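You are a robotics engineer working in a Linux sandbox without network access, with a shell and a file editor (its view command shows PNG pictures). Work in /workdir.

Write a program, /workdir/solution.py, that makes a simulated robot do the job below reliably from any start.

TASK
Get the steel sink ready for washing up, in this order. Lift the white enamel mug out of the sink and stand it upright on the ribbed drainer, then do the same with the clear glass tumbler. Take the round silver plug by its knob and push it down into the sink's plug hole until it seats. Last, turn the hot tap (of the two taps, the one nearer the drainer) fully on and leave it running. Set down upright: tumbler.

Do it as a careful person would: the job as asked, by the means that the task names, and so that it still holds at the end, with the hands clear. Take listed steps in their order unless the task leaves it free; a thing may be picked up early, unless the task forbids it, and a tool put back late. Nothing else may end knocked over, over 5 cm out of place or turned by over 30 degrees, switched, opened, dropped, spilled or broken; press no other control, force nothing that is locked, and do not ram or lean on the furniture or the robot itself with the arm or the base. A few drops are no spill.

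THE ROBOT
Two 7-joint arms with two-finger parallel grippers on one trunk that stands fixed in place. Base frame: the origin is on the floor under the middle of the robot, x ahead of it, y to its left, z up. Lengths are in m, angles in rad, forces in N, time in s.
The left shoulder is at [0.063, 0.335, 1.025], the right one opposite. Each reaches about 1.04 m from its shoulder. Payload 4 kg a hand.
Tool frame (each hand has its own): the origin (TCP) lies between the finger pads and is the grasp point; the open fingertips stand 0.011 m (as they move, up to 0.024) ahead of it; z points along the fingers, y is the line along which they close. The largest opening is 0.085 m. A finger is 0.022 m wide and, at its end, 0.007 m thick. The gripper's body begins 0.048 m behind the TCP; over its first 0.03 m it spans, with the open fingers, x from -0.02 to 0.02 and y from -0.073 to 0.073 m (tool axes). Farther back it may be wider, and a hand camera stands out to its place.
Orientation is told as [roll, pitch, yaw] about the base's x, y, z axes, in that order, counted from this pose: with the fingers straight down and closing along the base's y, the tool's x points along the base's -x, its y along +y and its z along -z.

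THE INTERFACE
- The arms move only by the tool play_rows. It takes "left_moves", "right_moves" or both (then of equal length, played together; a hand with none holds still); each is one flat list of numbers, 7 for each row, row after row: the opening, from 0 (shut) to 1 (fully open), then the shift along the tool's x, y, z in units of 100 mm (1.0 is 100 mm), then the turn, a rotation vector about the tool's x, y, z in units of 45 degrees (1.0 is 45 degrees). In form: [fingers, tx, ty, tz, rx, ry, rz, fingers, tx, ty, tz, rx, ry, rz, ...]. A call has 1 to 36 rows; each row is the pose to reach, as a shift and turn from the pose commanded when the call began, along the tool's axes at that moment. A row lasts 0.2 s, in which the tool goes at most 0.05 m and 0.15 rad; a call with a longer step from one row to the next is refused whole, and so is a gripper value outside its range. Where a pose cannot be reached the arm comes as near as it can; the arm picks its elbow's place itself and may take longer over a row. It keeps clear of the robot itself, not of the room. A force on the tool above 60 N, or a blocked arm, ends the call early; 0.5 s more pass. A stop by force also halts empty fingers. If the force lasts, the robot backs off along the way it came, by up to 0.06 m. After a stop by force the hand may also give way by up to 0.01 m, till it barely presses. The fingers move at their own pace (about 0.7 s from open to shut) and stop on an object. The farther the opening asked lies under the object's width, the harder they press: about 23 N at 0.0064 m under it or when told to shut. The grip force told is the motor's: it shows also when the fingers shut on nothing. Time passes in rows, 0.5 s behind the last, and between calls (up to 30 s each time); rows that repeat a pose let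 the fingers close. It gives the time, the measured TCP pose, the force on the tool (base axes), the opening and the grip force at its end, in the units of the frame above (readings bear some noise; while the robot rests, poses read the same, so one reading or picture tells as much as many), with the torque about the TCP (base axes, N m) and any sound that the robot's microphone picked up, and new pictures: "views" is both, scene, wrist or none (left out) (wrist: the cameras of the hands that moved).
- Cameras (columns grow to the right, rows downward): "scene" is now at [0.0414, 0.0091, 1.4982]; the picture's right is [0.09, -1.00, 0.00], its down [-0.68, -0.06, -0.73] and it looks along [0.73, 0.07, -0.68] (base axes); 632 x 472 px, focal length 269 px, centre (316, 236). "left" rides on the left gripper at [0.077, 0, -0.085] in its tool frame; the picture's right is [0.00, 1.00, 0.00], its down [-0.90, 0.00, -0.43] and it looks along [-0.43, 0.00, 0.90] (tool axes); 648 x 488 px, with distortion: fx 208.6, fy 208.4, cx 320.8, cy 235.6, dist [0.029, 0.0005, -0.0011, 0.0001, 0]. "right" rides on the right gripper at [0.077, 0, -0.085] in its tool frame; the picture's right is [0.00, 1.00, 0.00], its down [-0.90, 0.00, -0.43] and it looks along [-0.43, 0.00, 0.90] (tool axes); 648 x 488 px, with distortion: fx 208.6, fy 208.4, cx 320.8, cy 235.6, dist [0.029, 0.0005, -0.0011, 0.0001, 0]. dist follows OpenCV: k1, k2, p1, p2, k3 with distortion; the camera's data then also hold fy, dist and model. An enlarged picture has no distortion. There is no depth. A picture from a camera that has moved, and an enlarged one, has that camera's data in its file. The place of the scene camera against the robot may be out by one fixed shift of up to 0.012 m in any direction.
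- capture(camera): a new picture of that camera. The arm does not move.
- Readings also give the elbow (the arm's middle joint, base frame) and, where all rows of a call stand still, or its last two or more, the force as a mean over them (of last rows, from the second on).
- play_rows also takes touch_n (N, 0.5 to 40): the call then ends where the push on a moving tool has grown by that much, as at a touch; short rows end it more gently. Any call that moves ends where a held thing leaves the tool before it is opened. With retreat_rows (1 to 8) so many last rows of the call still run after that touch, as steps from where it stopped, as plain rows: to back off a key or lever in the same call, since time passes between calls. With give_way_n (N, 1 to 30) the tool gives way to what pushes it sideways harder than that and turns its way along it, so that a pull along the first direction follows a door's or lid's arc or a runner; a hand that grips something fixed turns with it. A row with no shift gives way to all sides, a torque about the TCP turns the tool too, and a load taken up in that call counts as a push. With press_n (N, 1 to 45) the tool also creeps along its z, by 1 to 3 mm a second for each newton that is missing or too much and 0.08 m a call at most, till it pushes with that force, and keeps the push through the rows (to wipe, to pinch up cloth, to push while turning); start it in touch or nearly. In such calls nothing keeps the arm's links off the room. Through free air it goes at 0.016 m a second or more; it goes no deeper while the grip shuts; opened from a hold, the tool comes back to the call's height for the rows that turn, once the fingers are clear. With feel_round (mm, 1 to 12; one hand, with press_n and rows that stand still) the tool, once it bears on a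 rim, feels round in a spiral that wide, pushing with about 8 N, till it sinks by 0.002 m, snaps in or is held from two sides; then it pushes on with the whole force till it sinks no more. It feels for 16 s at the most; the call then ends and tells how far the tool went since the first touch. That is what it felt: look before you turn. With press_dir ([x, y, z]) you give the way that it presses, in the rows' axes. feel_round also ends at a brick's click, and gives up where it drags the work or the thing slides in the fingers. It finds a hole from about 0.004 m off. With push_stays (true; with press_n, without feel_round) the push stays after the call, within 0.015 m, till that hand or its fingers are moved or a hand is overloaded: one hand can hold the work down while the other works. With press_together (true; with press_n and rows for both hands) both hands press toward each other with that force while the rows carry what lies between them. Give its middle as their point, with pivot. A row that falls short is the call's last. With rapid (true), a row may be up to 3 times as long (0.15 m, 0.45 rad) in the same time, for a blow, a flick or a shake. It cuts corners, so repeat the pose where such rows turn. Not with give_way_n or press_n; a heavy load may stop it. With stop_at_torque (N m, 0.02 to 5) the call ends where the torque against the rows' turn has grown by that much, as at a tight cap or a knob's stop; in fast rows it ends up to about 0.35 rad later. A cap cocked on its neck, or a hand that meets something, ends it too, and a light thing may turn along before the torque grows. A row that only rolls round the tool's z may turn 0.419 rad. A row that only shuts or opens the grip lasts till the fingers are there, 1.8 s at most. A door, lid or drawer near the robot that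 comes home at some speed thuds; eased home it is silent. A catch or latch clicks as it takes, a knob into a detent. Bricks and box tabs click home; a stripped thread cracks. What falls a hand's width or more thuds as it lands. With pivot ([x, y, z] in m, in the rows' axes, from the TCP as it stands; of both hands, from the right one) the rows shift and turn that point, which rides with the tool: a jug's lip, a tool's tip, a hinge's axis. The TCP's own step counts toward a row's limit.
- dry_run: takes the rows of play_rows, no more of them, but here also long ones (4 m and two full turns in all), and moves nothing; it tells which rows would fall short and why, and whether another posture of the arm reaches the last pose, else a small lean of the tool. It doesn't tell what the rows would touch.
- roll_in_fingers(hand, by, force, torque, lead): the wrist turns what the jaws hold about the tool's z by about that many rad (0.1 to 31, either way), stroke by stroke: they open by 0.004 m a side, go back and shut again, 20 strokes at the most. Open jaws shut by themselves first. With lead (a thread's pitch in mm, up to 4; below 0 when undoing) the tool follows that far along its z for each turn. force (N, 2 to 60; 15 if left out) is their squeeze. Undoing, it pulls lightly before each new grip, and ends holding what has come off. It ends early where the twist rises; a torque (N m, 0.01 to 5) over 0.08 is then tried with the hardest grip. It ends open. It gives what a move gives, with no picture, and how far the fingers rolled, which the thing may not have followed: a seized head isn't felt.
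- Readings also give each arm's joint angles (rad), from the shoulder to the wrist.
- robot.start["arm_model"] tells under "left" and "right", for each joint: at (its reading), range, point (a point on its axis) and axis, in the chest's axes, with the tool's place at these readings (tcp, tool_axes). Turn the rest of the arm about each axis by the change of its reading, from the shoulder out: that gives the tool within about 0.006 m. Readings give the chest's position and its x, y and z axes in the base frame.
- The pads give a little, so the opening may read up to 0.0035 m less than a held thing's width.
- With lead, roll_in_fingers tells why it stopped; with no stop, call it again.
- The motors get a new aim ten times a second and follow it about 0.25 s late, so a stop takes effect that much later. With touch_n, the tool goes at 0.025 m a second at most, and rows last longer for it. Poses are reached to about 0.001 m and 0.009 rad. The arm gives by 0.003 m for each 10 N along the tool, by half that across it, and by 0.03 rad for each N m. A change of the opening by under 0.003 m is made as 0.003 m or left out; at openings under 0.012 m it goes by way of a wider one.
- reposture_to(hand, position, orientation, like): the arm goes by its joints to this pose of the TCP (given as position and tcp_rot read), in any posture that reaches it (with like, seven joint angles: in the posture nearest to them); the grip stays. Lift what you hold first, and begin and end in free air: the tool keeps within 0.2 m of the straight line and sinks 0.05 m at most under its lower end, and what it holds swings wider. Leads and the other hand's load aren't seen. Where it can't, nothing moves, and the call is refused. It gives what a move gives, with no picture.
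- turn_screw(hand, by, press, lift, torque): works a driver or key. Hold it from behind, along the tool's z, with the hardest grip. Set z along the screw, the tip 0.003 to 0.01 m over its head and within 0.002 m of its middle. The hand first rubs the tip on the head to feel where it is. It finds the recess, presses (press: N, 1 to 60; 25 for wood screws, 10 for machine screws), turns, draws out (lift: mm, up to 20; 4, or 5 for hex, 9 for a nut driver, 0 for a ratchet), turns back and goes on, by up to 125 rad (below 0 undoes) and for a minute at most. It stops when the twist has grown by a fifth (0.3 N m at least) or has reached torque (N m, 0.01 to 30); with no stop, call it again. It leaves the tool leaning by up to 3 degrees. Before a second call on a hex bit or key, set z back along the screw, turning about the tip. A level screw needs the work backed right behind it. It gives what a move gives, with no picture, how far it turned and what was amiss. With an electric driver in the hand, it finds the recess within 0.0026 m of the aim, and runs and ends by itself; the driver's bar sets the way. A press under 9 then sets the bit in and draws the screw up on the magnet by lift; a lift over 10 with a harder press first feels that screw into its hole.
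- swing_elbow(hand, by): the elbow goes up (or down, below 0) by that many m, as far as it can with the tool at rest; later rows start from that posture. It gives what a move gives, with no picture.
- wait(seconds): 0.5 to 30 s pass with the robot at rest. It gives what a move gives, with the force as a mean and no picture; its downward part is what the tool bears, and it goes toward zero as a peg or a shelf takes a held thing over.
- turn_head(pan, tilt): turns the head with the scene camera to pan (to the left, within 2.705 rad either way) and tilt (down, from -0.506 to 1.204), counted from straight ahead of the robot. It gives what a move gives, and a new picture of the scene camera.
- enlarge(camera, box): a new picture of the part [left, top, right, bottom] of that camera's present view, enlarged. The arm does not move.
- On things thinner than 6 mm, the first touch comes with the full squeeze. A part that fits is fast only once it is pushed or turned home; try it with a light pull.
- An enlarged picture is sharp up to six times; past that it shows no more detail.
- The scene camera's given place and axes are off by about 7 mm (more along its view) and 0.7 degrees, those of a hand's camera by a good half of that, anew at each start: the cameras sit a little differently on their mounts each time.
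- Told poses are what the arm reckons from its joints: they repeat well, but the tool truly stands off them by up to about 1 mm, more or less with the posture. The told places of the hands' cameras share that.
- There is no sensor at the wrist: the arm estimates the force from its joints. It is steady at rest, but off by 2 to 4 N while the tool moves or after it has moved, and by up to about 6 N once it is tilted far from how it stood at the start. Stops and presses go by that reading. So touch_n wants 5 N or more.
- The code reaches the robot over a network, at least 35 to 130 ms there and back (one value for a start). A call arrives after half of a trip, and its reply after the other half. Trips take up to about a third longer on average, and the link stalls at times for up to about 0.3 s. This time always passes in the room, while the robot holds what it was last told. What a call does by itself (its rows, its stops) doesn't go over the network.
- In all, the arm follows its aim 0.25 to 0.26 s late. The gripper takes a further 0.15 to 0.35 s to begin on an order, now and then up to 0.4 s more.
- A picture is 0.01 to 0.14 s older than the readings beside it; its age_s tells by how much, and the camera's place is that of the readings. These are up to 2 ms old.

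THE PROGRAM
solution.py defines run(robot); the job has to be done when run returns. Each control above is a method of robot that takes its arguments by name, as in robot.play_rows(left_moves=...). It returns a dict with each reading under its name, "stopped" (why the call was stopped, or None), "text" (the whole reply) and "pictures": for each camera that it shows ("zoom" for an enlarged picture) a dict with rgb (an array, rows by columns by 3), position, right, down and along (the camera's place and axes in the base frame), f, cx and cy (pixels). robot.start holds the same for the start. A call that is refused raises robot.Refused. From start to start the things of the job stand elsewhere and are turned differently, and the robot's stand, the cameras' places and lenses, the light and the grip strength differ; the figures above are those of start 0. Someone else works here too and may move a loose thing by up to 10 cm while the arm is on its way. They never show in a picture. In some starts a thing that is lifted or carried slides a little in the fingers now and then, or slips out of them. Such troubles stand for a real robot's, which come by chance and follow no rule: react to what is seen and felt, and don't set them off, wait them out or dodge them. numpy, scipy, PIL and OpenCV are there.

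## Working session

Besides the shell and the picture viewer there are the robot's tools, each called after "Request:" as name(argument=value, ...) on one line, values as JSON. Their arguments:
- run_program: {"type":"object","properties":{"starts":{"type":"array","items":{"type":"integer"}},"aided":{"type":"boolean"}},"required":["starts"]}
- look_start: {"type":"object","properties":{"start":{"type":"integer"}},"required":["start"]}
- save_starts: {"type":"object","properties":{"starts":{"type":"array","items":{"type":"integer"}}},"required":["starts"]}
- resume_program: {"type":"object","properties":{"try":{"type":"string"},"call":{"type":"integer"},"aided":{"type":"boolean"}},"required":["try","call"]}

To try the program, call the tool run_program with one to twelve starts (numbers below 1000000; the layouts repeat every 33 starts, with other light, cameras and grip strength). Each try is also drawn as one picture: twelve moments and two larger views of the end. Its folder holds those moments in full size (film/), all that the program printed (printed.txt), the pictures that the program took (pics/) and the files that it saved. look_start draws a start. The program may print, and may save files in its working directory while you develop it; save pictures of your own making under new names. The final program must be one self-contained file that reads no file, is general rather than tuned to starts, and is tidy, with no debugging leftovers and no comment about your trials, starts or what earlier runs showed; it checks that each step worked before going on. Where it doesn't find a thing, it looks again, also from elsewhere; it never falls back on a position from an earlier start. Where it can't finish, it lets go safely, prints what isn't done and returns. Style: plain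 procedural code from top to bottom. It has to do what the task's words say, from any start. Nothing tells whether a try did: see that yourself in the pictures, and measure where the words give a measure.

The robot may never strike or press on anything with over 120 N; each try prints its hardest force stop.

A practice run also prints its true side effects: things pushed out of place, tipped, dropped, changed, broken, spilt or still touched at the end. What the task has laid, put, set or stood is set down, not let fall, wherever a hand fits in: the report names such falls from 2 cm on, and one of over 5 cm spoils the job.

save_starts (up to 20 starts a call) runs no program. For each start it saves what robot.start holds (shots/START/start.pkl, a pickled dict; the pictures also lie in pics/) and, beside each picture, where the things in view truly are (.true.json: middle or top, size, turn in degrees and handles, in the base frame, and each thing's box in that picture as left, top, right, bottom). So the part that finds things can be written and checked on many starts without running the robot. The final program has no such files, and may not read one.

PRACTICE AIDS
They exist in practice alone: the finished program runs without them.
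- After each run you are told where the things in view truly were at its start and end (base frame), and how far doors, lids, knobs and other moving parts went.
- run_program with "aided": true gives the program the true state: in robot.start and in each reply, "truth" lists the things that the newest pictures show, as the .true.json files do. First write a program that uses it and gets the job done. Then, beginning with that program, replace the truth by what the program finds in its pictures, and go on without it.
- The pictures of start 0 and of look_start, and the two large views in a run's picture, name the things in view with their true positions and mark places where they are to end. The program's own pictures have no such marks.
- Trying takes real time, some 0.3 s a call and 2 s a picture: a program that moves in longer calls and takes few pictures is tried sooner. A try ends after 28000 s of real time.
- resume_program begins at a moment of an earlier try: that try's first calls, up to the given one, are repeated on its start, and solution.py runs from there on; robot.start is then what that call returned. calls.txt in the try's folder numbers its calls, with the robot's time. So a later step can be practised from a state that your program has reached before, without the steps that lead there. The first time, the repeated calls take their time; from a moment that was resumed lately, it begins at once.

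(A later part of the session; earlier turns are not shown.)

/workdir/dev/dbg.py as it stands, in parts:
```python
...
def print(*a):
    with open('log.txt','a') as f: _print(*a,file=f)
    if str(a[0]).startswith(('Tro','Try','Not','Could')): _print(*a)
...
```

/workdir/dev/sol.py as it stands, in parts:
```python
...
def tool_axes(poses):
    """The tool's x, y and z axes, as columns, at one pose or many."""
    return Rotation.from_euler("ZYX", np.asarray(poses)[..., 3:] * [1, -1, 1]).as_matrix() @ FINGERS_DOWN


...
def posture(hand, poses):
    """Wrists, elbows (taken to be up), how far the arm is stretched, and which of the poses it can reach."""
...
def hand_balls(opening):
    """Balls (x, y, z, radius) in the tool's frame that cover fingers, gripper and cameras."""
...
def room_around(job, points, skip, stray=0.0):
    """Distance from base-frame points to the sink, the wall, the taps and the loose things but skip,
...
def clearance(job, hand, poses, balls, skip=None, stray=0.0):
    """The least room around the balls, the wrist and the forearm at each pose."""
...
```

View /workdir/runs/047_start427/film.png

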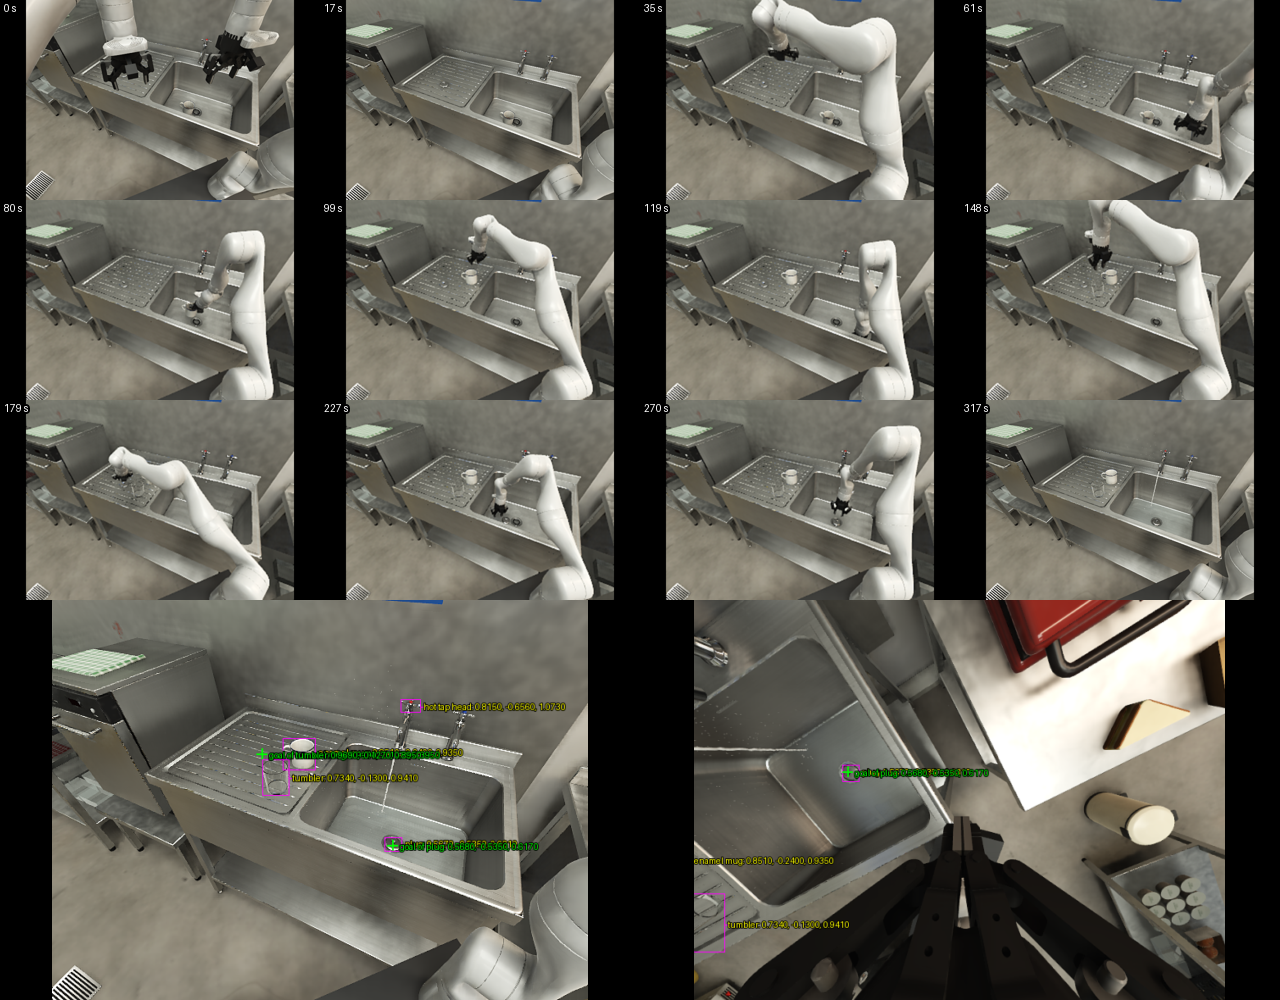

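```bash
cd /workdir; ls runs/047_start410; tail -60 runs/047_start410/calls.txt | cut -c1-220
```

```text
calls.txt
film
film.png
pics
printed.txt
solution.py
141 294.2 s play_rows
142 296.6 s play_rows
143 296.6 s enlarge
144 298.7 s play_rows
145 298.7 s enlarge
146 300.6 s play_rows
147 300.7 s enlarge
148 303.9 s play_rows
149 303.9 s enlarge
150 306.4 s play_rows
151 306.5 s enlarge
152 308.4 s play_rows
153 312.1 s play_rows
154 315.9 s play_rows
155 318.4 s play_rows
156 321.0 s play_rows
157 321.1 s enlarge
158 325.4 s play_rows
159 325.5 s enlarge
160 327.3 s play_rows
161 328.6 s play_rows
162 330.6 s play_rows
163 332.2 s play_rows
164 335.4 s play_rows
165 339.4 s play_rows
166 343.2 s play_rows
167 346.9 s play_rows
168 348.7 s play_rows
169 351.1 s play_rows
170 352.9 s play_rows
171 355.2 s play_rows
172 356.6 s play_rows
173 356.6 s enlarge
174 358.5 s play_rows
175 358.6 s enlarge
176 362.6 s play_rows
177 365.6 s play_rows
178 369.3 s play_rows
179 372.2 s play_rows
180 372.2 s enlarge
181 375.3 s play_rows
182 375.4 s enlarge
183 377.2 s play_rows
184 380.2 s play_rows
185 383.9 s play_rows
186 385.9 s play_rows
187 387.9 s play_rows
188 389.9 s play_rows
189 389.9 s enlarge
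190 391.3 s play_rows
191 393.9 s play_rows
192 399.4 s play_rows
193 401.8 s play_rows
194 403.7 s play_rows
195 405.0 s play_rows
196 405.1 s enlarge
197 407.9 s play_rows
198 409.8 s play_rows
199 411.8 s play_rows
200 414.8 s play_rows
```

```bash
cd /workdir; ls runs/046_start19; grep -n "met something" runs/046_start19/log.txt | head -3; n=$(grep -n "met something" runs/046_start19/log.txt | head -1 | cut -d: -f1); sed -n "$((n-12)),$((n+6))p" runs/046_start19/log.txt | cut -c1-260; cat dev/dbg.py | head -60
```

```text
calls.txt
film
film.png
log.pkl
log.txt
pics
printed.txt
solution.py
256:Trouble: the hand met something on its way down.
293:Trouble: the hand met something on its way down.
331:Trouble: the hand met something on its way down.
  use_hand left left q [-0.05, 0.63, 0.56, 0.78, -0.46, 1.53, 0.44]
  use_hand left left q [0.37, 0.45, 0.61, 1.1, -0.3, 1.36, 0.18]
  use_hand left left q [0.33, 0.19, 0.62, 1.51, -0.26, 1.06, 0.36]
  use_hand left right q [0.75, 0.69, 0.39, 0.91, -0.27, 1.29, 0.09]
  use_hand right right q [0.09, 0.45, -0.07, 1.23, 0.05, 1.31, -0.18]
  502 fit_fallen (pic#263, pic#268, pic#270) plug [ 0.7002 -0.1781  0.617 ] 0.26 ([0.5632 0.3928 0.895 ], [0.6906 0.5165 0.895 ], [ 0.7292 -0.1778  0.617 ]) -> (0.7438, [0.5274 0.0399 0.617 ], [ 0.6138 -0.1995 -0.7638]) 
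  use_hand right right q [0.31, 0.26, -0.1, 1.57, 0.17, 1.04, -0.47]
  use_hand right right q [0.28, 1.03, -0.39, 1.22, 0.4, 0.96, 0.84]
  513 fit_fallen (pic#273, pic#276) plug [0.5274 0.0399 0.617 ] 0.02 ([0.5632 0.3928 0.895 ], [0.6906 0.5165 0.895 ], [ 0.7292 -0.1778  0.617 ]) -> (0.645, [0.527  0.0367 0.617 ], [ 0.6263 -0.1561 -0.7638]) 
  513 plan_turn_over plug [0.527  0.0367 0.617 ] [ 0.6263 -0.1561 -0.7638] arr(10, 3) -> {cost=6.385 hand=right held=[0.    0.    0.006] take=[ 0.5286  0.036   0.6457 -0.4189 -0.3     0.    ] put=[ 0.6431 -0.076   0.6487  1.3963 -0.3     0.    ]} 
  use_hand right right q [0.17, 0.92, -0.35, 1.64, 0.24, 0.38, 0.48]
  521 feel_toward [ 0.5286  0.036   0.6457 -0.4189 -0.3     0.    ] 7 0.005 -> True at [ 0.5296  0.0337  0.7451 -0.4246 -0.302   0.012 ] F [-0.3 -2.9  0.8] w 0.0852 el 1.2132 q [-0.3  1.2 -0.8]
Trouble: the hand met something on its way down.
  522 set_fingers 0.085 -> None at [ 0.5296  0.0334  0.7454 -0.4216 -0.304   0.008 ] F [ 0.5 -5.   1.6] w 0.0852 el 1.212 q [-0.3  1.2 -0.8]
  use_hand right right q [0.55, 1.11, 0.04, 1.04, -0.31, 1.19, -0.8]
  527 locate pic#284 plug [0.527  0.0367 0.617 ] 0.03 -> (0.6465, [0.5359 0.0372 0.617 ]) ERR [-0.1  3.2 -3.5] tilt 138 yaw -93.0
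  527 is_look_alike pic#284 plug [0.5359 0.0372 0.617 ] -> True 
  527 inspect plug [0.527  0.0367 0.617 ] -> False {foot=[0.527  0.0367 0.617 ] handle=None}
  use_hand right right q [0.44, 0.9, -0.18, 1.25, 0.16, 1.0, 0.4]


# ======== debug
import pickle, traceback
np.set_printoptions(precision=4,suppress=True,linewidth=200)
_L=[]; _T={}; _J=[None]; _print=print
def print(*a):
    with open('log.txt','a') as f: _print(*a,file=f)
    if str(a[0]).startswith(('Tro','Try','Not','Could')): _print(*a)
def _fmt(v):
    if isinstance(v,SimpleNamespace): return 'job' if hasattr(v,'robot') else '{'+' '.join(f'{k}={_fmt(x)}' for k,x in vars(v).items() if k!='balls')+'}'
    if isinstance(v,dict): return 'pic#%s'%v.get('n')
    if isinstance(v,np.ndarray): return str(v) if v.size<9 else f'arr{v.shape}'
    if isinstance(v,(float,np.floating)): return '%.4g'%v
    if isinstance(v,(tuple,list)): return '('+', '.join(_fmt(x) for x in v[:4])+')'
    return str(v)[:20]
def _wrap(n,extra=None):
    f=globals()[n]
    def g(*a,**k):
        if a and hasattr(a[0],'robot'): _J[0]=a[0]
        r=f(*a,**k)
        if n=='plan_carry' and a[2] is not a[0].things[a[1]].foot: return r
        print('  %.0f'%_J[0].readings['clock'] if _J[0] else '',n,' '.join(_fmt(x) for x in a if not hasattr(x,'robot')),'->',_fmt(r),extra(a,r) if extra else '')
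        return r
    globals()[n]=g
_N={'mug':'enamel mug','plug hole':'catering sink plug hole'}
def _true(name):
    t=_T.get(_N.get(name,name))
    if not t: return None,None
    if 'top' in t: return np.array(t['top']),t
    c=np.array(t['centre'],float); c[2]-=HEIGHT[name]/2
    if name=='mug': c-=0.016*bearing(np.radians(t['yaw']))
    return c,t
def _loc(a,r):
    c,t=_true(a[1]); return '' if c is None else 'ERR %s tilt %s yaw %s'%(np.round(1000*(r[1]-c),1),t.get('tilt'),t.get('yaw'))
def _st(a,r):
    j=a[0]; return 'at %s F %s w %s el %s'%(present_pose(j),reading(j,'ft_force'),reading(j,'grip_width'),str(reading(j,'elbow')[2])+' q '+str(reading(j,'joint angles')[4:].round(1)))
class _R:
    def __init__(s,r): s.r=r; s.start=r.start; s.Refused=r.Refused; s.n=0
    def __getattr__(s,n):
        def f(**k):
            r=getattr(s.r,n)(**k); s.n+=1
            if r.get('truth') and r.get('pictures'): _T.update({t['name']:t for t in r['truth']})
            odd=[l for l in r['text'].split('\n') if l and not l.startswith(('left','right','chest','head','clock'))]
            odd=[o for o in odd if 'as much as was asked' not in o and 'so far' not in o]
            if n=='swing_elbow': h=k['hand']; j=_J[0]; print('  swing',s.n,'%.1f'%(r['clock']-j.readings['clock']),h,'by %.3f'%k['by'],'got %.3f'%(r[h+'_elbow'][2]-j.readings[h+'_elbow'][2]),'tcp moved %.4f'%np.linalg.norm(np.subtract(r[h+'_position'],j.readings[h+'_position'])),present_pose(j),'el %.2f'%r[h+'_elbow'][2],np.round(r[h+'_joint angles'][4:],1),'load' if j.load else '')
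            if n=='reposture_to': print('  reposture',s.n,r[k['hand']+'_joint angles'])
            if odd and n!='enlarge': print('  ! call',s.n,[o[:300] for o in odd])
            if n=='play_rows' and traceback.extract_stack()[-3].name=='open_hot_tap': h=_J[0].hand; print('  arc',r[h+'_position'],r[h+'_ft_force'])
            if n=='play_rows' and _J[0].load: h=_J[0].hand; print('    carry',s.n,'%.0f'%r['clock'],r[h+'_position'],r[h+'_grip_width'],r[h+'_finger_force'])
            if n=='enlarge':
                p=r['pictures']['zoom']; p['n']=s.n; j=_J[0]
                _L.append({**p,'rgb':cv2.imencode('.png',p['rgb'])[1],'truth':dict(_T),'cam':k['camera'],'pose':present_pose(j) if j and j.hand else None,'shift':j.camera_shifts.get(j.hand) if j else None,'load':dict(vars(j.load)) if j and j.load else None,'sink':j.sink if j else None,'by':[x.name for x in traceback.extract_stack() if x.name not in('g','f')][-4:]})
            return r
        return f
_wrap('locate',_loc)
_ctv=clear_the_view
def clear_the_view(job): _J[0]=job; _ctv(job)
for _n in ('plan_turn_over','fit_fallen','plan_carry','camera_shift','match_sink','is_look_alike'): _wrap(_n)
_wrap('inspect',lambda a,r:_fmt(a[0].things.get(a[1])))
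```

```bash
cd /workdir && grep -B2 "met something" runs/046_start19/log.txt | grep -v use_hand | cut -c1-230 | grep feel_toward; grep "match_sink" runs/046_start19/log.txt | cut -c1-250; cat > /tmp/a.py <<'E'
import sys; sys.path.insert(0,'dev')
from sol import *
np.set_printoptions(precision=3,suppress=True,linewidth=200)
job=SimpleNamespace(sink=np.array([0.73,-0.178,0.0]),things={},missed={'left':[],'right':[]},hand='right')
p=np.array([[0.5296,0.0337,0.7451,-0.4246,-0.302,0.012]])
b=hand_balls(0.085)
ax=tool_axes(p)
m=p[0,:3]+b[:,:3]@ax[0].T
r=room_around(job,m,None)-b[:,3]
for i in np.argsort(r)[:5]: print(b[i],m[i],r[i])
w,e=posture('right',p)[:2]
print(w,e,clearance(job,'right',p,b))
for t in np.linspace(0.1,0.31,8):
    q=p[0,:3]-t*ax[0][:,2]; print(round(t,2),q,room_around(job,q,None))
E
python3 /tmp/a.py
```

```text
  521 feel_toward [ 0.5286  0.036   0.6457 -0.4189 -0.3     0.    ] 7 0.005 -> True at [ 0.5296  0.0337  0.7451 -0.4246 -0.302   0.012 ] F [-0.3 -2.9  0.8] w 0.0852 el 1.2132 q [-0.3  1.2 -0.8]
  620 feel_toward [ 0.5282  0.0356  0.6457 -0.4189 -0.3     0.    ] 7 0.005 -> True at [ 0.5286  0.0337  0.7397 -0.4246 -0.3     0.009 ] F [ 1.9 -3.5 -0.7] w 0.0852 el 1.1971 q [-0.4  1.3  0.1]
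  721 feel_toward [ 0.5275  0.0368  0.646  -0.5061 -0.1     0.    ] 7 0.005 -> True at [ 0.528   0.0328  0.7444 -0.5146 -0.101   0.014 ] F [ 1.4 -0.4  0. ] w 0.0852 el 1.2401 q [-0.5  1.  -0.8]
  825 feel_toward [ 0.5275  0.036   0.646  -0.5061 -0.1     0.    ] 7 0.005 -> True at [ 0.5262  0.0327  0.7443 -0.5076 -0.103   0.007 ] F [ 0.6  0.  -0.7] w 0.0852 el 1.2579 q [-0.2  1.   0.1]
  934 feel_toward [0.5293 0.0354 0.6453 2.81   0.5    0.    ] 7 0.005 -> True at [ 0.5301  0.0333  0.7314  2.8086  0.499  -0.011 ] F [ 0.2 -4.1  1.1] w 0.0852 el 1.132 q [0.  1.4 2.3]
  1024 feel_toward [ 0.5293  0.0354  0.6453 -0.3316 -0.5     0.    ] 7 0.005 -> True at [ 0.5305  0.034   0.7442 -0.3296 -0.501   0.014 ] F [ 0.1 -3.4  1.1] w 0.0852 el 1.1471 q [-0.7  1.6 -0.6]
  1123 feel_toward [ 0.5297  0.0358  0.6453 -0.3316 -0.5     0.    ] 7 0.005 -> True at [ 0.5287  0.0341  0.7399 -0.3356 -0.508   0.007 ] F [ 0.1 -3.8 -0.1] w 0.0852 el 1.1231 q [-0.2  1.7 -0.1]
  1226 feel_toward [ 0.5266  0.0363  0.646  -0.5934 -0.      0.    ] 7 0.005 -> True at [ 0.5268  0.0331  0.7407 -0.6036 -0.005   0.011 ] F [-0.2 -3.6  1.4] w 0.0852 el 1.24 q [-0.5  0.9 -0.9]
  1316 feel_toward [ 0.5288  0.0356  0.6455 -0.3316 -0.4     0.    ] 7 0.005 -> True at [ 0.5306  0.0328  0.7425 -0.3316 -0.406   0.021 ] F [ 0.  -0.6 -0.1] w 0.0852 el 1.1781 q [-0.5  1.4 -0.6]
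  21 match_sink pic#None [0.6642 0.2209 0.902 ] 1.1 0.008 arr(81,) -> (0.7245, [ 0.7137 -0.1515  0.0068]) 
  33 match_sink pic#16 [0.6918 0.1183 0.902 ] 0.75 0.003 arr(33,) -> (0.5137, [ 0.7322 -0.1783 -0.0062]) 
[ 0.    -0.057 -0.035  0.018] [0.562 0.08  0.779] 0.009574653900195258
[ 0.    -0.056 -0.062  0.02 ] [0.569 0.076 0.805] 0.01208757010895974
[ 0.    -0.049 -0.012  0.013] [0.553 0.076 0.757] 0.01878256139331798
[ 0.    -0.046  0.01   0.012] [0.546 0.076 0.736] 0.01957558414417083
[-0.019 -0.033 -0.092  0.018] [0.551 0.059 0.839] 0.03116857333464217
[[ 0.612 -0.008  1.041]] [[ 0.386 -0.142  1.213]] [0.01]
0.1 [0.556 0.02  0.841] 0.08764536492761218
0.13 [0.564 0.016 0.869] 0.09164897440589584
0.16 [0.572 0.012 0.898] 0.09565258388417949
0.19 [0.58  0.008 0.926] 0.10262080384247199
0.22 [0.588 0.004 0.955] 0.1164817046094524
0.25 [0.596 0.    0.984] 0.1351944176318634
0.28 [ 0.604 -0.004  1.012] 0.15703394069932813
0.31 [ 0.612 -0.008  1.041] 0.18087114592147593
```

```bash
cd /workdir && n=$(grep -n "! call" runs/046_start12/log.txt | grep -i "N" | grep -iv "touch" | head -3); echo "$n" | cut -c1-400; m=$(grep -n "72" runs/046_start12/log.txt | grep "! call" | head -1 | cut -d: -f1); sed -n "$((m-22)),$((m+8))p" runs/046_start12/log.txt | cut -c1-260; cat dev/exp4.py
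```

```text
297:  ! call 294 ['the left forearm leant on something, up to 72 N', 'stopped in row 7 (left hand): the arm was blocked (forearm on something outside); the commanded pose is now the measured one']
300:  ! call 295 ['the left forearm leant on something, up to 18 N']
  use_hand left left q [-0.54, -0.24, 0.54, 1.86, -0.02, 1.06, 0.32]
  use_hand left left q [-0.01, 0.55, -0.09, 1.07, 0.16, 1.43, -0.86]
  use_hand left left q [0.12, 0.75, -0.19, 0.7, 0.2, 1.56, -0.5]
  502 fit_fallen (pic#269, pic#271, pic#273) plug [0.726  0.3327 0.617 ] 0.26 ([0.5115 0.7499 0.895 ], [0.3165 0.8361 0.895 ], [0.7485 0.3555 0.617 ]) -> (0.9209, [0.6136 0.3607 0.617 ], [-0.3609  0.5351 -0.7638]) 
  use_hand left left q [0.34, 0.5, -0.03, 1.2, 0.3, 1.32, -1.2]
  use_hand left left q [-0.16, 0.75, -0.12, 1.84, 0.15, 0.55, -0.83]
  510 fit_fallen (pic#275, pic#277) plug [0.6136 0.3607 0.617 ] 0.02 ([0.5115 0.7499 0.895 ], [0.3165 0.8361 0.895 ], [0.7485 0.3555 0.617 ]) -> (0.8195, [0.6124 0.3631 0.617 ], [-0.4484  0.4643 -0.7638]) 
  510 plan_turn_over plug [0.6124 0.3631 0.617 ] [-0.4484  0.4643 -0.7638] arr(12, 3) -> {cost=3.687 hand=left held=[0.    0.    0.006] take=[ 0.6111  0.3644  0.6457  2.3387 -0.3     0.    ] put=[0.8774 0.3475 0.6452 0.     1.2    0.    ]} 
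  use_hand left left q [-0.3, 0.8, -0.39, 1.81, 0.49, 0.62, -0.12]
  523 feel_toward [ 0.6111  0.3644  0.6457  2.3387 -0.3     0.    ] 7 0.005 -> False at [ 0.6118  0.3643  0.6458  2.3386 -0.297   0.    ] F [-0.2  1.4  1.3] w 0.0851 el 1.2262 q [-0.5  0.3 -1.6]
  524 feel_toward [ 0.6111  0.3644  0.6457  2.3387 -0.3     0.    ] 7 0.005 -> False at [ 0.6107  0.3649  0.6461  2.3366 -0.305  -0.002 ] F [-1.2 -0.7  0.8] w 0.0851 el 1.2261 q [-0.5  0.3 -1.6]
  526 set_fingers 0 -> None at [ 0.6107  0.3647  0.6463  2.3366 -0.305  -0.002 ] F [-0.3 -0.4  1.3] w 0.0672 el 1.2261 q [-0.5  0.3 -1.6]
    carry 284 528 [0.611, 0.3643, 0.686] 0.0672 28.0
    carry 285 529 [0.611, 0.3643, 0.6858] 0.0672 28.1
    carry 286 531 [0.637, 0.3635, 0.6855] 0.0672 28.5
    carry 287 533 [0.6639, 0.3613, 0.6854] 0.0672 27.8
    carry 288 535 [0.691, 0.3591, 0.6863] 0.0672 27.7
    carry 289 537 [0.7171, 0.3577, 0.6861] 0.0672 27.7
    carry 290 539 [0.7439, 0.356, 0.6859] 0.0672 27.9
    carry 291 541 [0.7708, 0.3544, 0.6853] 0.0672 27.4
    carry 292 543 [0.7969, 0.3529, 0.685] 0.0672 27.6
  swing 293 2.4 left by 0.032 got 0.028 tcp moved 0.0011 [ 0.7969  0.3529  0.685   0.6976  0.745  -0.002 ] el 1.16 [ 1.1  0.4 -2. ] load
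  ! call 294 ['the left forearm leant on something, up to 72 N', 'stopped in row 7 (left hand): the arm was blocked (forearm on something outside); the commanded pose is now the measured one']
    carry 294 548 [0.8246, 0.3575, 0.6948] 0.0672 27.9
Trouble: stopped in row 7 (left hand): the arm was blocked (forearm on something outside); the commanded pose is now the measured one.
  ! call 295 ['the left forearm leant on something, up to 18 N']
    carry 295 552 [0.8241, 0.3531, 0.7926] 0.0672 27.7
  552 feel_toward [ 0.8246  0.3575  0.7948  0.4956  0.891  -0.012 ] 20 0.005 -> False at [ 0.8241  0.3531  0.7926  0.4986  0.889  -0.023 ] F [-2.6 -0.4  0. ] w 0.0672 el 1.1401 q [ 1.4 -0.2 -2.6]
  swing 296 1.4 left by 0.097 got 0.045 tcp moved 0.0006 [ 0.8241  0.3531  0.7926  0.4986  0.889  -0.023 ] el 1.19 [ 1.5 -0.  -2.4] load
    carry 297 559 [0.8246, 0.3581, 0.8948] 0.0672 27.8
  559 feel_toward [ 0.8246  0.3575  0.8948  0.4956  0.891  -0.012 ] 20 0.005 -> False at [ 0.8246  0.3581  0.8948  0.5026  0.896  -0.014 ] F [-0.2 -1.   0.1] w 0.0672 el 1.292 q [ 1.2  0.3 -1.8]

def open_hot_tap(job):
    rng=np.random.default_rng(int(abs(job.hole[0])*1e7)%100000)
    for k in range(3):
        find(job,'plug'); foot=job.things['plug'].foot; loc=0
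        yaws=np.radians(np.arange(0,360,10.)); best=None
        for hand in SIDE:
            held=foot_in_tool('plug',0,0.9); takes=make_poses(hand,foot,yaws,0.9,held); c=end_strain(job,hand,takes,'plug')
            if best is None or c.min()<best.cost: best=SimpleNamespace(cost=c.min(),hand=hand,held=held,take=takes[np.argmin(c)])
        try:
            pinch(job,'plug',best); lift(job)
            for _ in range(500):
                loc=[rng.uniform(-.2,.05),rng.uniform(-.05,.24),rng.uniform(.72,.95)] if k<2 else [rng.uniform(-.17,.05),rng.uniform(.38,.65),.98]
                g=make_poses(job.hand,from_sink(job.sink,loc),rng.uniform(-3,3,1),-.75,np.zeros(3))
                if strain(job,job.hand,g,hand_balls(.085),'plug',.03)[0]<9: break
            travel(job,g[0]); set_fingers(job,.085); note_load_left(job); job.robot.wait(seconds=2)
        except RuntimeError as e: print('Try: setup',e); attempt(job,back_off)
        t0=job.readings['clock']; r=keep_trying(job,seat_plug); print('Try: drop',k,np.round(loc,2),r,round(job.readings['clock']-t0))
        if not r: break
    return True
```

```bash
cd /workdir && cat dev/exp10_139.py; ls dev; cat dev/ed.py; tail -15 dev/dbg.py | cut -c1-250; grep -n "pic#26[0-9]\|pic#27[0-9]" runs/046_start12/log.txt | cut -c1-140 | head; grep -n "pic#25[0-9]\|pic#26[0-9]" runs/046_start19/log.txt | cut -c1-140 | head
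```

```text
def run(robot):
    r=_R(robot); s0=pickle.loads(__import__('zlib').decompress(__import__('base64').b64decode(b'eJzt1XtwVfWdAPAkJBYUcWtdxlcFdx2NCkhCAhG3nija45oGV2yt20JjSC65oSE3JDcFfG1bFxH3qrUeVq1vwaV2XJfttlZ3GS/rWKUqqBTfLQpoFXEU8dlW6p77wvD0v93uzOczzJ3fOb/v7/U9v2/4buWiBwaX5V0cVWc+15dO9fQk2qPJmcp0Ym46Om9dRVlZW1eq7dsTR44dM3bfrsSMdEtPqq8z3Znqnjjym2PHjKutrR8V99WcOK5h1MiaMbU1dQ3TCnHptp6W3lQ6HzY2FxP/jI5/x9YWA3L/Ur1tiR0i4p/S+FTv7P49dXb0dva0zOlsTyfzO2uoH1ecs7O7I9FbmjfeV+H1zFRnd3pka3dHV6IvP+OE2rrCbmobctPW1tXkdj+ubnx+kbETck8NtbWjRtaOGT++uGaia3pqTmE/9fm4cXVjT8wF1tXVx2fq7exI7pyd+oYT88vU1NSW0lNfitxbfgoRe05QcYY9ZKjQu5sUFafdJUeF97skqf7EE/PfdnxNYWfj6nNnqMnlKrfP/FNDXS5H9TWlVT9NUk1NQ2Fc7YkTClnKnawtmehLjxyQpfyRxxZXyDdq4q+Su0WF0Na5+d18s2Z7fsbWFc45Kn/w/GNN6eyjBiYjfjtt2r7JRGv7yJ7W7lEj051d6eKtHZcLaaivnxZlqvIXPArLijL773DNo2lRdRisXfzsvl/qWRIGK1f3TPzjJdeEwbupNSO2vnJ1IjN04G3PR5dm+rSRPX9685p37vo4UZy89GX3EF5qJDL7DSiFzww+YKfSiMLg5880XPb3Z76f+fwu1RF33n9Dzo+KnQM/f+HQrx1fMfRv//NbYfamuwfXHL1pXhisfn74gvhlGLy/cELTw0u3hMFFpa5tR2+au3bbe2FjVXjPQResPyORGVA1hfnuLsU+/dTkk1bV/zgMPhxxxZCKdeWJzLAdq6cQ/8xHE352x7ibwuzyl/s/2HbkJ3HSu6+78qyXTorTuEMNfWbWh+1YUJ+ZyaEDC+wzo/9i54IbkPgDd625AZk/cNfKKxx9YzH1wUM33rnxnA+fCLO3b55/xH1nvxkGW0/J5T5OXvqC9XGqL4xT35O7nbPDxsqD8q/iazOgGAsTPpBL+Hnzwuyv8xPXx7nf74Bj/uuEN+Pk7FiT+fjsoeM3bD580uhPG8GWRPRvZ+3/j/F3/bQwc7H56beUUj6xGL49O/nuidsn2Tl5u89tKS4R727H+i2WY+kmbZ5a/f6DV09NZAb3dLal+3vjLeX+J6vqa0t0J/LNwdvPlRne3T+rZ96YlrZUb2LMrP6udGdrb2/rvCgztKU30Zbq7kv39relo2vjvwn5yCjzue72Qsi1UVPZ/GhS+fRoQTQlqm4qbxo0P0rWZqra0/N6ErkhFTMaooWXF3oHZcr/Jpo8efKZn8TyP01l6Wj6wkkH//Lqmjmjj7w1ePq1mcd/cN3NQcXxC4Y/v/rDIIq7M1X5rxYla5J1udWS4weudXI8+oXDLmqt/dra4HtHP3jZ0q+/lS3lKz+6sj01p3svg2eum33FVa/8Ljviva5zL75ndXb23f/0YrLs1Wxh6dauVHfHXkYfc9vCZes3bQw23nnjQyOXPRo8cOuhJ/z2qNcLo8tnRGHj7N88HluVqWibGz/1rcjvLH6aFz/N+m7hqaq1I9HSFxfAkm3v3nv67Y9lBvV2TN911ebnypvnVjQNWhAlT8pU9NcMTOxFu0vsqSuW7l8GAAAAAAAAAAAAAAAAAAAAAAAAAAAAAAAAAAAAAAAAAAAAAAAAAAAAAAAAAAAAAAAAAAAAAAAAAAAAAAAAAAAAAAAAAAAAAAAAAAAAAAAAAAAAAAAAAAAAAAAAAAAAAAAAAAAAAAAAAAAAAAAAAAAAAAAAAAAAAAAAAAAAAAAAAAAAAAAAAAAAAAAAAAAAAAAAAAAAAAAAAAAAAAAAAAAAAAAAAAAAAAAAAAAAAAAAAAAAAAAAAAAAAAAAAAAAAAAAAAAAAAAAAAAAAAAAAAAAAAAAAAAAAAAAAAAAAAAAAAAAAAAAAAAAAAAAAAAAAAAAAAAAAAAAAAAAAAAAAAAAAAAAAAAAAAAAAAAAAAAAAAAAAAAAAAAAAAAAAAAAAAAAAAAAAAAAAAAAAAAAAAAAAAAAAAAAAAAAAAAAAAAAAAAAAAAAAAAAAAAAAAAAAAAAAAAAAAAAAAAAAAAAAAAAAAAAAAAAAAAAAAAAAAAAAAAAAAAAAAAAAAAAAAAAAAAAAAAAAAAAAAAAAAA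AAAAAAAAAAAAAAAAAAAAAAAAAAAAAAAAAAAAAAAAAAAAAAAAAAAAAAAAAAAAAAAAAAAAAAAAAAAAAAAAAAAAAAAAAAAAAAAAAAAAAAAAAAAAAAAAAAAAAAAAAAAAAAAAAAAAAAAAAAAAAAAAAAAAAAAAAAAAAAAAAAAAAAAAAAAAAAAAAAAAAAAAAAAAAAAAAAAAAAAAAAAAAAAAAAAAAAAAAAAAAAAAAAAAAAAAAAAAAAAAAAAAAAAAAAAAAAAAAAAAAAAAAAAAAAAAAAAAAAAAAAAAAAAAAAAAAAAAAAAAAAAAAAAAAAAAAAAAAAAAAAAAAAAAAAAAAAAAAAAAAAAAAAAAAAAAAAAAAAAAAAAAAAAAAAAAAAAAAAAAAAAAAAAAAAAAAAAAAAAAAAAAAAAAAAAAAAAAAAAAAAAAAAAAAAAAAAAAAAAAAAAAAAAAAAAAAAAAAAAAAAAAAAAAAAAAAAAAAAAAAAAAAAAAAAAAAAAAAAAAAAAAAAAAAAAAAAAAAAAAAAAAAAAAAAAAAAAAAAAAAAAAAAAAAAAAAAAAAAAAAAAAAAAAAAAAAAAAAAAAAAAAAAAAAAAAAAAAAAAAAAAAAAAAAAAAAAAAAAAAAAAAAAADw/8Wi1eWFRpSOpvdnqno7O5Lp6OKoOjO4J9XXme5MdUfJmmRdU9n8KDl+QTQlqm4qbxoUP5y8cNLBv3iqbF3FkDVB7ZzRR454b3n2+u4DL13x6HtBbrLSXHsePXrS4Zs3jD80W9jAluAPl8xcnr72vMLoyvbUnL0t/cmR2z7of/nN4OO73lnTPL0xu3TeI8dO/OGLxaVbu1LdHXsZvT36g31arv/K14LibNnc6OR5YePML4zLyVS0zY3CxvTQx2Or4qd58dOsvmLfjNzTzGJfZXtn3+4OW1VYsfqQynOHjf7pzaX9Bid0Ly5fXjUlW0xCUPoghf3PSrUnuqLMPr2t7Z2tcaOqtSPR0heFwZIL1of3HHRhcuouKzW/Xt58eUXToAVRsm3hqSvmDfu/uE4AAAAAAAAAAAAAAAAAAAAAAAAAAAAAAAAAAAAAAAAAAAAAAAAAAAAAAAAAAAAAAAAAAAAAAAAAAAAAAAAAAAAAAAAAAAAAAAAAAAAAAAAAAAAAAAAAAAAAAAAAAAAAAAAAAAAAAAAAAAAAAAAAAAAAAAAAAAAAAAAAAAAAAAAAAAAAAAAAAAAAAAAAAAAAAAAAAAAAAAAAAAAAAAAAAAAAAAAAAAAAAAAAAAAAAAAAAAAAAAAAAAAAAAAAAAAAAAAAAAAAAAAAAAAAAAAAAAAAAAAAAAAAAAAAAAAAAAAAAAAAAAAAAAAAAAAAAAAAAAAAAAAAAAAAAAAAAAAAAAAAAAAAAAAAAAAAAAAAAAAAAAAAAAAAAAAAAAAAAAAAAAAAAAAAAAAAAAAAAAAAAAAAAAAAAAAAAAAAAAAAAAAAAAAAAAAAAAAAAAAAAAAAAAAAAAAAAAAAAAAAAAAAAAAAAAAAAAAAAAAAAAAAAAAAAAAAAAAAAAAAAAAAAAAAAAAAAAAAAAAAAAAAAAAAAAAAAAAAAAAAAAAAAAAAAAAAAAAAAAAAAAAAAAAAAAAAAAAAAAAAAAAAAAAAAAAAAAAAAAAAAAAAAAAAAAAAAAAAAAAAAAAAAAAAAAAAAAAAAAAAAAAAAAAAAAAAAAAAAAAAAAAAAAAAAAAAAAAAAAAAAAAAAAAAAAAAAAAAAAAAAAAAAAAAAAAAAAAAAAAAAAAAAAAAAAAAAAAAAAAAAAAAAAAAAAAAAAAAAAAAAAAAAAAAAAAAAAAAAAAAAAAAAAAAAAAAAAAAAAAAAAAAAAAAAAAAAAAAAAAAAAAAAAAAAAAAAAAAAAAAAAAAAAAAAAAAAAAAAAAAAAAAAAAAAAAAAAAAAAAAAAAAAAAAAAAAAAAAAAAAAAAAAAAAAAAAAAAAAAAAAAAAAAAAAAAAAAAAAAAAAAAAAAAAAAAAAAAAAAAAAAAAAAAAAAAAAAAAAAAAAAAAAAAAAAAAAAAAAAAAAAAAAAAAAAAAAAAAAAAAAAAAAAAAAAAAAAAAAAAAAAAAAAAAAAAAAAAAAAAAAAAAAAAAAAAAAAAAAAAAAAAAAAAAAAAAAAAAAAAAAAAAAAAAAAAAAAAAAAAAAAAAAAAAAAAAAAAAAAAAAAAAAAAAAAAAAAAAAAAAAAAAAAAAAAAAAAAAAAAAAAAAAAAAAAAAAAAAAAAAAAAAAAAAAAAAAAAAAAAAAAAAf5YWrSovNKJ0NL0/U9mVmJGOLo6qM4N7Un2d6c5Ud5SsSdY1lc2PkuMXRFOi6qbypkHxw8kLJx189StbR6xJPRF89xeN39/wyMrg+u4DL13x6HtBbq5MVW9nRzK9l9GjJx2+ecP4Q4PC+lu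C0nN+dGV7as7elv7ir14Nlrz0ZmlQ9qKty/7u2z96sbh0a1equ2Mvo0vRpSwUZ8vmRifPCxtnfmFcTqaibW4UNqaHPh5bFT/Ni59m9RX7ZuSeZhb7Kts7+3Z32KrCitWHVJ47bPRPbw4+vuudNc3TG4MTuheXL6+akt0xCYXPkKmalWpPdEWZfXpb2ztb40ZVa0eipS8Kg+uuPOulk9q/kZy6y0rNr5c3X17RNGhBlGxbeOqKecP+d+8RAAAAAAAAAAAAAAAAAAAAAAAAAAAAAAAAAAAAAAAAAAAAAAAAAAAAAAAAAAAAAAAAAAAAAAAAAAAAAAAAAAAAAAAAAAAAAAAAAAAAAAAAAAAAAAAAAAAAAAAAAAAAAAAAAAAAAAAAAAAAAAAAAAAAAAAAAAAAAAAAAAAAAAAAAAAAAAAAAAAAAAAAAAAAAAAAAAAAAAAAAAAAAAAAAAAAAAAAAAAAAAAAAAAAAAAAAAAAAAAAAAAAAAAAAAAAAAAAAAAAAAAAAAAAAAAAAAAAAAAAAAAAAAAAAAAAAAAAAAAAAAAAAAAAAAAAAAAAAAAAAAAAAAAAAAAAAAAAAAAAAAAAAAAAAAAAAAAAAAAAAAAAAAAAAAAAAAAAAAAAAAAAAAAAAAAAAAAAAAAAAAAAAAAAAAAAAAAAAAAAAAAAAAAAAAAAAAAAAAAAAAAAAAAAAAAAAAAAAAAAAAAAAAAAAAAAAAAAAAAAAAAAAAAAAAAAAAAAAAAAAAAAAAAAAAAAAAAAAAAAAAAAAAAAAAAAAAAAAAAAAAAAAAAAAAAAAAAAAAAAAAAAAAAAAAAAAAAAAAAAAAAAAAAAAAAAAAAAAAAAAAAAAAAAAAAAAAAAAAAAAAAAAAAAAAAAAAAAAAAAAAAAAAAAAAAAAAAAAAAAAAAAAAAAAAAAAAAAAAAAAAAAAAAAAAAAAAAAAAAAAAAAAAAAAAAAAAAAAAAAAAAAAAAAAAAAAAAAAAAAAAAAAAAAAAAAAAAAAAAAAAAAAAAAAAAAAAAAAAAAAAAAAAAAAAAAAAAAAAAAAAAAAAAAAAAAAAAAAAAAAAAAAAAAAAAAAAAAAAAAAAAAAAAAAAAAAAAAAAAAAAAAAAAAAAAAAAAAAAAAAAAAAAAAAAAAAAAAAAAAAAAAAAAAAAAAAAAAAAAAAAAAAAAAAAAAAAAAAAAAAAAAAAAAAAAAAAAAAAAAAAAAAAAAAAAAAAAAAAAAAAAAAAAAAAAAAAAAAAAAAAAAAAAAAAAAAAAAAAAAAAAAAAAAAAAAAAAAAAAAAAAAAAAAAAAAAAAAAAAAAAAAAAAAAAAAAAAAAAAAAAAAAAAAAAAAAAAAAAAAAAAAAAAAAAAAAAAAAAAAAAAAAAAAAAAAAAAAAAAAAAAAAAAAAAAAAAAAAAAAAAAAAAAAAAAAAAAAAAAAAAAAAAAAAAAAAAAAAAAAAAAAAAAAAAAAAAAAAAAAAAAAwJ+xRT/fp9CI0tH0/v7MkNbeWS2zUu2JrujiqDp5Q/yTqWhNR9Oi6jB4rWbj0heWbAuzN0++etl+j/0uDFb/avDhY8ZtCYP3F6xsmvZ4exhcWH3AgQ9e0BYG2447vfm1N84PG6vC4UPOXfFsIlPV29rdkchNlZttxeDUadcce/kPwsZiI5F/W37dw39c0/dM2FhsJPYcG9z+0v0NN04pCxsrT377WyuHpvcSu6Ls3EM+f8a228LGYmMPsfEue1Kd3enSLoN77jt78/wj7guDp4/ItUaE2RWpztM6Gr5Y2MKyM4Zv2efK++Pu809ZOKHpkbCU2GJ33axfPtNwWdy9JT8qDB7dfPikUXdeUOi++5qnJp+0anzcvXbRwcfdUBMGLwzsXnXn5296uf/DOM3vNs8cfsRZYbBu0p+mxmMK3Wtv+8Hol/c/LAxWPnfak1+467gweOmD42e+9nRHsfuOcTcNe+DluHt1z8Q/XnJNvMqXnv+H6ffeEx+ysnVuZ1/pjKUtf9rIbhl4iFcnND289O1b4u//3oKP7//rxTueMbto0/plC287JgyuTS+fecnvXwyDt+OoO26aWxj929Wfa0mtGRkGb559SNzsCbMXvpBvFbo3z+6/6sh/PifM/ubBjyb87I66MHiy8o0zM3/ZXBz98743/qPj9nj015de9uDR3wuzE8dviHM0utB9ZuEhzG5vlHaeyOzT19XZnsifcmFBIjMo3dZTuMtrFz+775d6lsTZeezYb91y2JC4MXnJj//7q48mMkPSqVRXS+vcxPYMlWbddcEdtxGU4nbfvZtd9ieTuTpblY/beOzlV192aGsYPPSdWx5c/eUzw+ztXa1TjksFYbD11CVfXXfJv4TB3DOHnbJf235xfc0e+tNFmzbEl/+g7JBFP/kokXziz7uyks/tXFP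ZPdTUyIduvHPjV+PuGU+csvXAZ3eqqfuO2m/uoC//JsyuXZC/Z3FNFa5gofuBU7/xVtuIK8Lsmj/9ctbUP/xrXFMDu58qXqjsw9W5ecK4po767QmH3vpAofuZ37/4V0++en6YXf5y/wfbjvwkrqmtr1x1xex1O3f/+hvzF1y7Lq6piT9cXHXO0fHx1u+xnIKB5ZTdMCRf7GHwRvd1V5710kk7ldOKtdvevff0O8LsvfHyY87YFGbfvu6o9DlXvVscnSuOr1wfBpue+MmqWy59JQy+c8RZ32l57p5C9+uv5ZMWx9V8lPvzEGafyl2T9f9eHF061abc7V/8bJg9bsBFLdXWbnaeSL4xoI6Sb+4hGysLfw4Tybd2qZzG6c1r3rnr450KuPR2e+Xs+K132dCAyunvH/M/sGI26w==')))
    r.start={**s0,**robot.start,'head pan, tilt':s0['head pan, tilt']}
    global camera_mount,clear_the_view
    cm=camera_mount; camera_mount=lambda s,h:cm(s0,h)
    def clear_the_view(job): _J[0]=job
    try: _run(r)
    finally: pickle.dump(_L,open('log.pkl','wb'))
base.py
build.sh
cov.py
dbg.py
ed.py
exp1.py
exp10.py
exp10_139.py
exp10_240.py
exp2.py
exp3.py
exp4.py
exp5.py
exp6.py
exp7.py
exp8.py
exp9.py
exp9a.py
exp9b.py
grip.py
lg.py
lst.py
ly.py
ly2.py
ly3.py
ly4.py
ly5.py
ly6.py
ly7.py
mc.py
mk.sh
mont.py
moved.py
old.py
r295.py
sc.py
shifts.pkl
slides.py
sol.py
src_030
src_036
src_037
src_045
src_before_flip
src_before_robust
t1.py
t10.py
t11.py
t12.py
t13.py
t14.py
t15.py
t16.py
t17.py
t18.py
t2.py
t3.py
t4.py
t5.py
t6.py
t7.py
t8.py
t9.py
tilt.sh
u.py
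def sub(f,a,b):
    f='/workdir/src/'+f if '/' not in f else f
    s=open(f).read(); assert s.count(a)==1,(f,a,s.count(a)); open(f,'w').write(s.replace(a,b))
def fn(f,name,b):
    f='/workdir/src/'+f if '/' not in f else f
    s=open(f).read(); i=s.index('def '+name+'('); j=s.find('\n\n\n',i)
    open(f,'w').write(s[:i]+b.strip('\n')+(s[j:] if j>0 else '\n\n') if b else s[:i]+s[j+3:])
_wrap('locate',_loc)
_ctv=clear_the_view
def clear_the_view(job): _J[0]=job; _ctv(job)
for _n in ('plan_turn_over','fit_fallen','plan_carry','camera_shift','match_sink','is_look_alike'): _wrap(_n)
_wrap('inspect',lambda a,r:_fmt(a[0].things.get(a[1])))
_wrap('look_at_tap',lambda a,r:str({k:v for k,v in _T.get('hot tap head',{}).items() if k in('centre','now')}))
for _n in ('feel_toward','set_fingers'): _wrap(_n,_st)
_uh=use_hand
def use_hand(job,hand):
    if job.hand: print('  use_hand',job.hand,hand,'q',reading(job,'joint angles').round(2).tolist())
    _uh(job,hand)
_run=run
def run(robot):
    try: _run(_R(robot))
    finally: pickle.dump(_L,open('log.pkl','wb'))
269:  484 locate pic#260 plug [0.612  0.3663 0.617 ] 0.03 -> (0.7508, [0.6142 0.3627 0.617 ]) ERR [ 7.2 -5.3 -3.5] tilt 140 yaw -166.0
270:  484 is_look_alike pic#260 plug [0.6142 0.3627 0.617 ] -> True 
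278:  502 fit_fallen (pic#269, pic#271, pic#273) plug [0.726  0.3327 0.617 ] 0.26 ([0.5115 0.7499 0.895 ], [0.3165 0.8361 0.895 ], [0.7485 0
281:  510 fit_fallen (pic#275, pic#277) plug [0.6136 0.3607 0.617 ] 0.02 ([0.5115 0.7499 0.895 ], [0.3165 0.8361 0.895 ], [0.7485 0.3555 0.6
240:  466 locate pic#251 plug [0.5322 0.0319 0.617 ] 0.03 -> (0.6465, [0.5285 0.0349 0.617 ]) ERR [-7.5  0.9 -3.5] tilt 138 yaw -93.0
241:  466 is_look_alike pic#251 plug [0.5285 0.0349 0.617 ] -> True 
249:  502 fit_fallen (pic#263, pic#268, pic#270) plug [ 0.7002 -0.1781  0.617 ] 0.26 ([0.5632 0.3928 0.895 ], [0.6906 0.5165 0.895 ], [ 0.72
```

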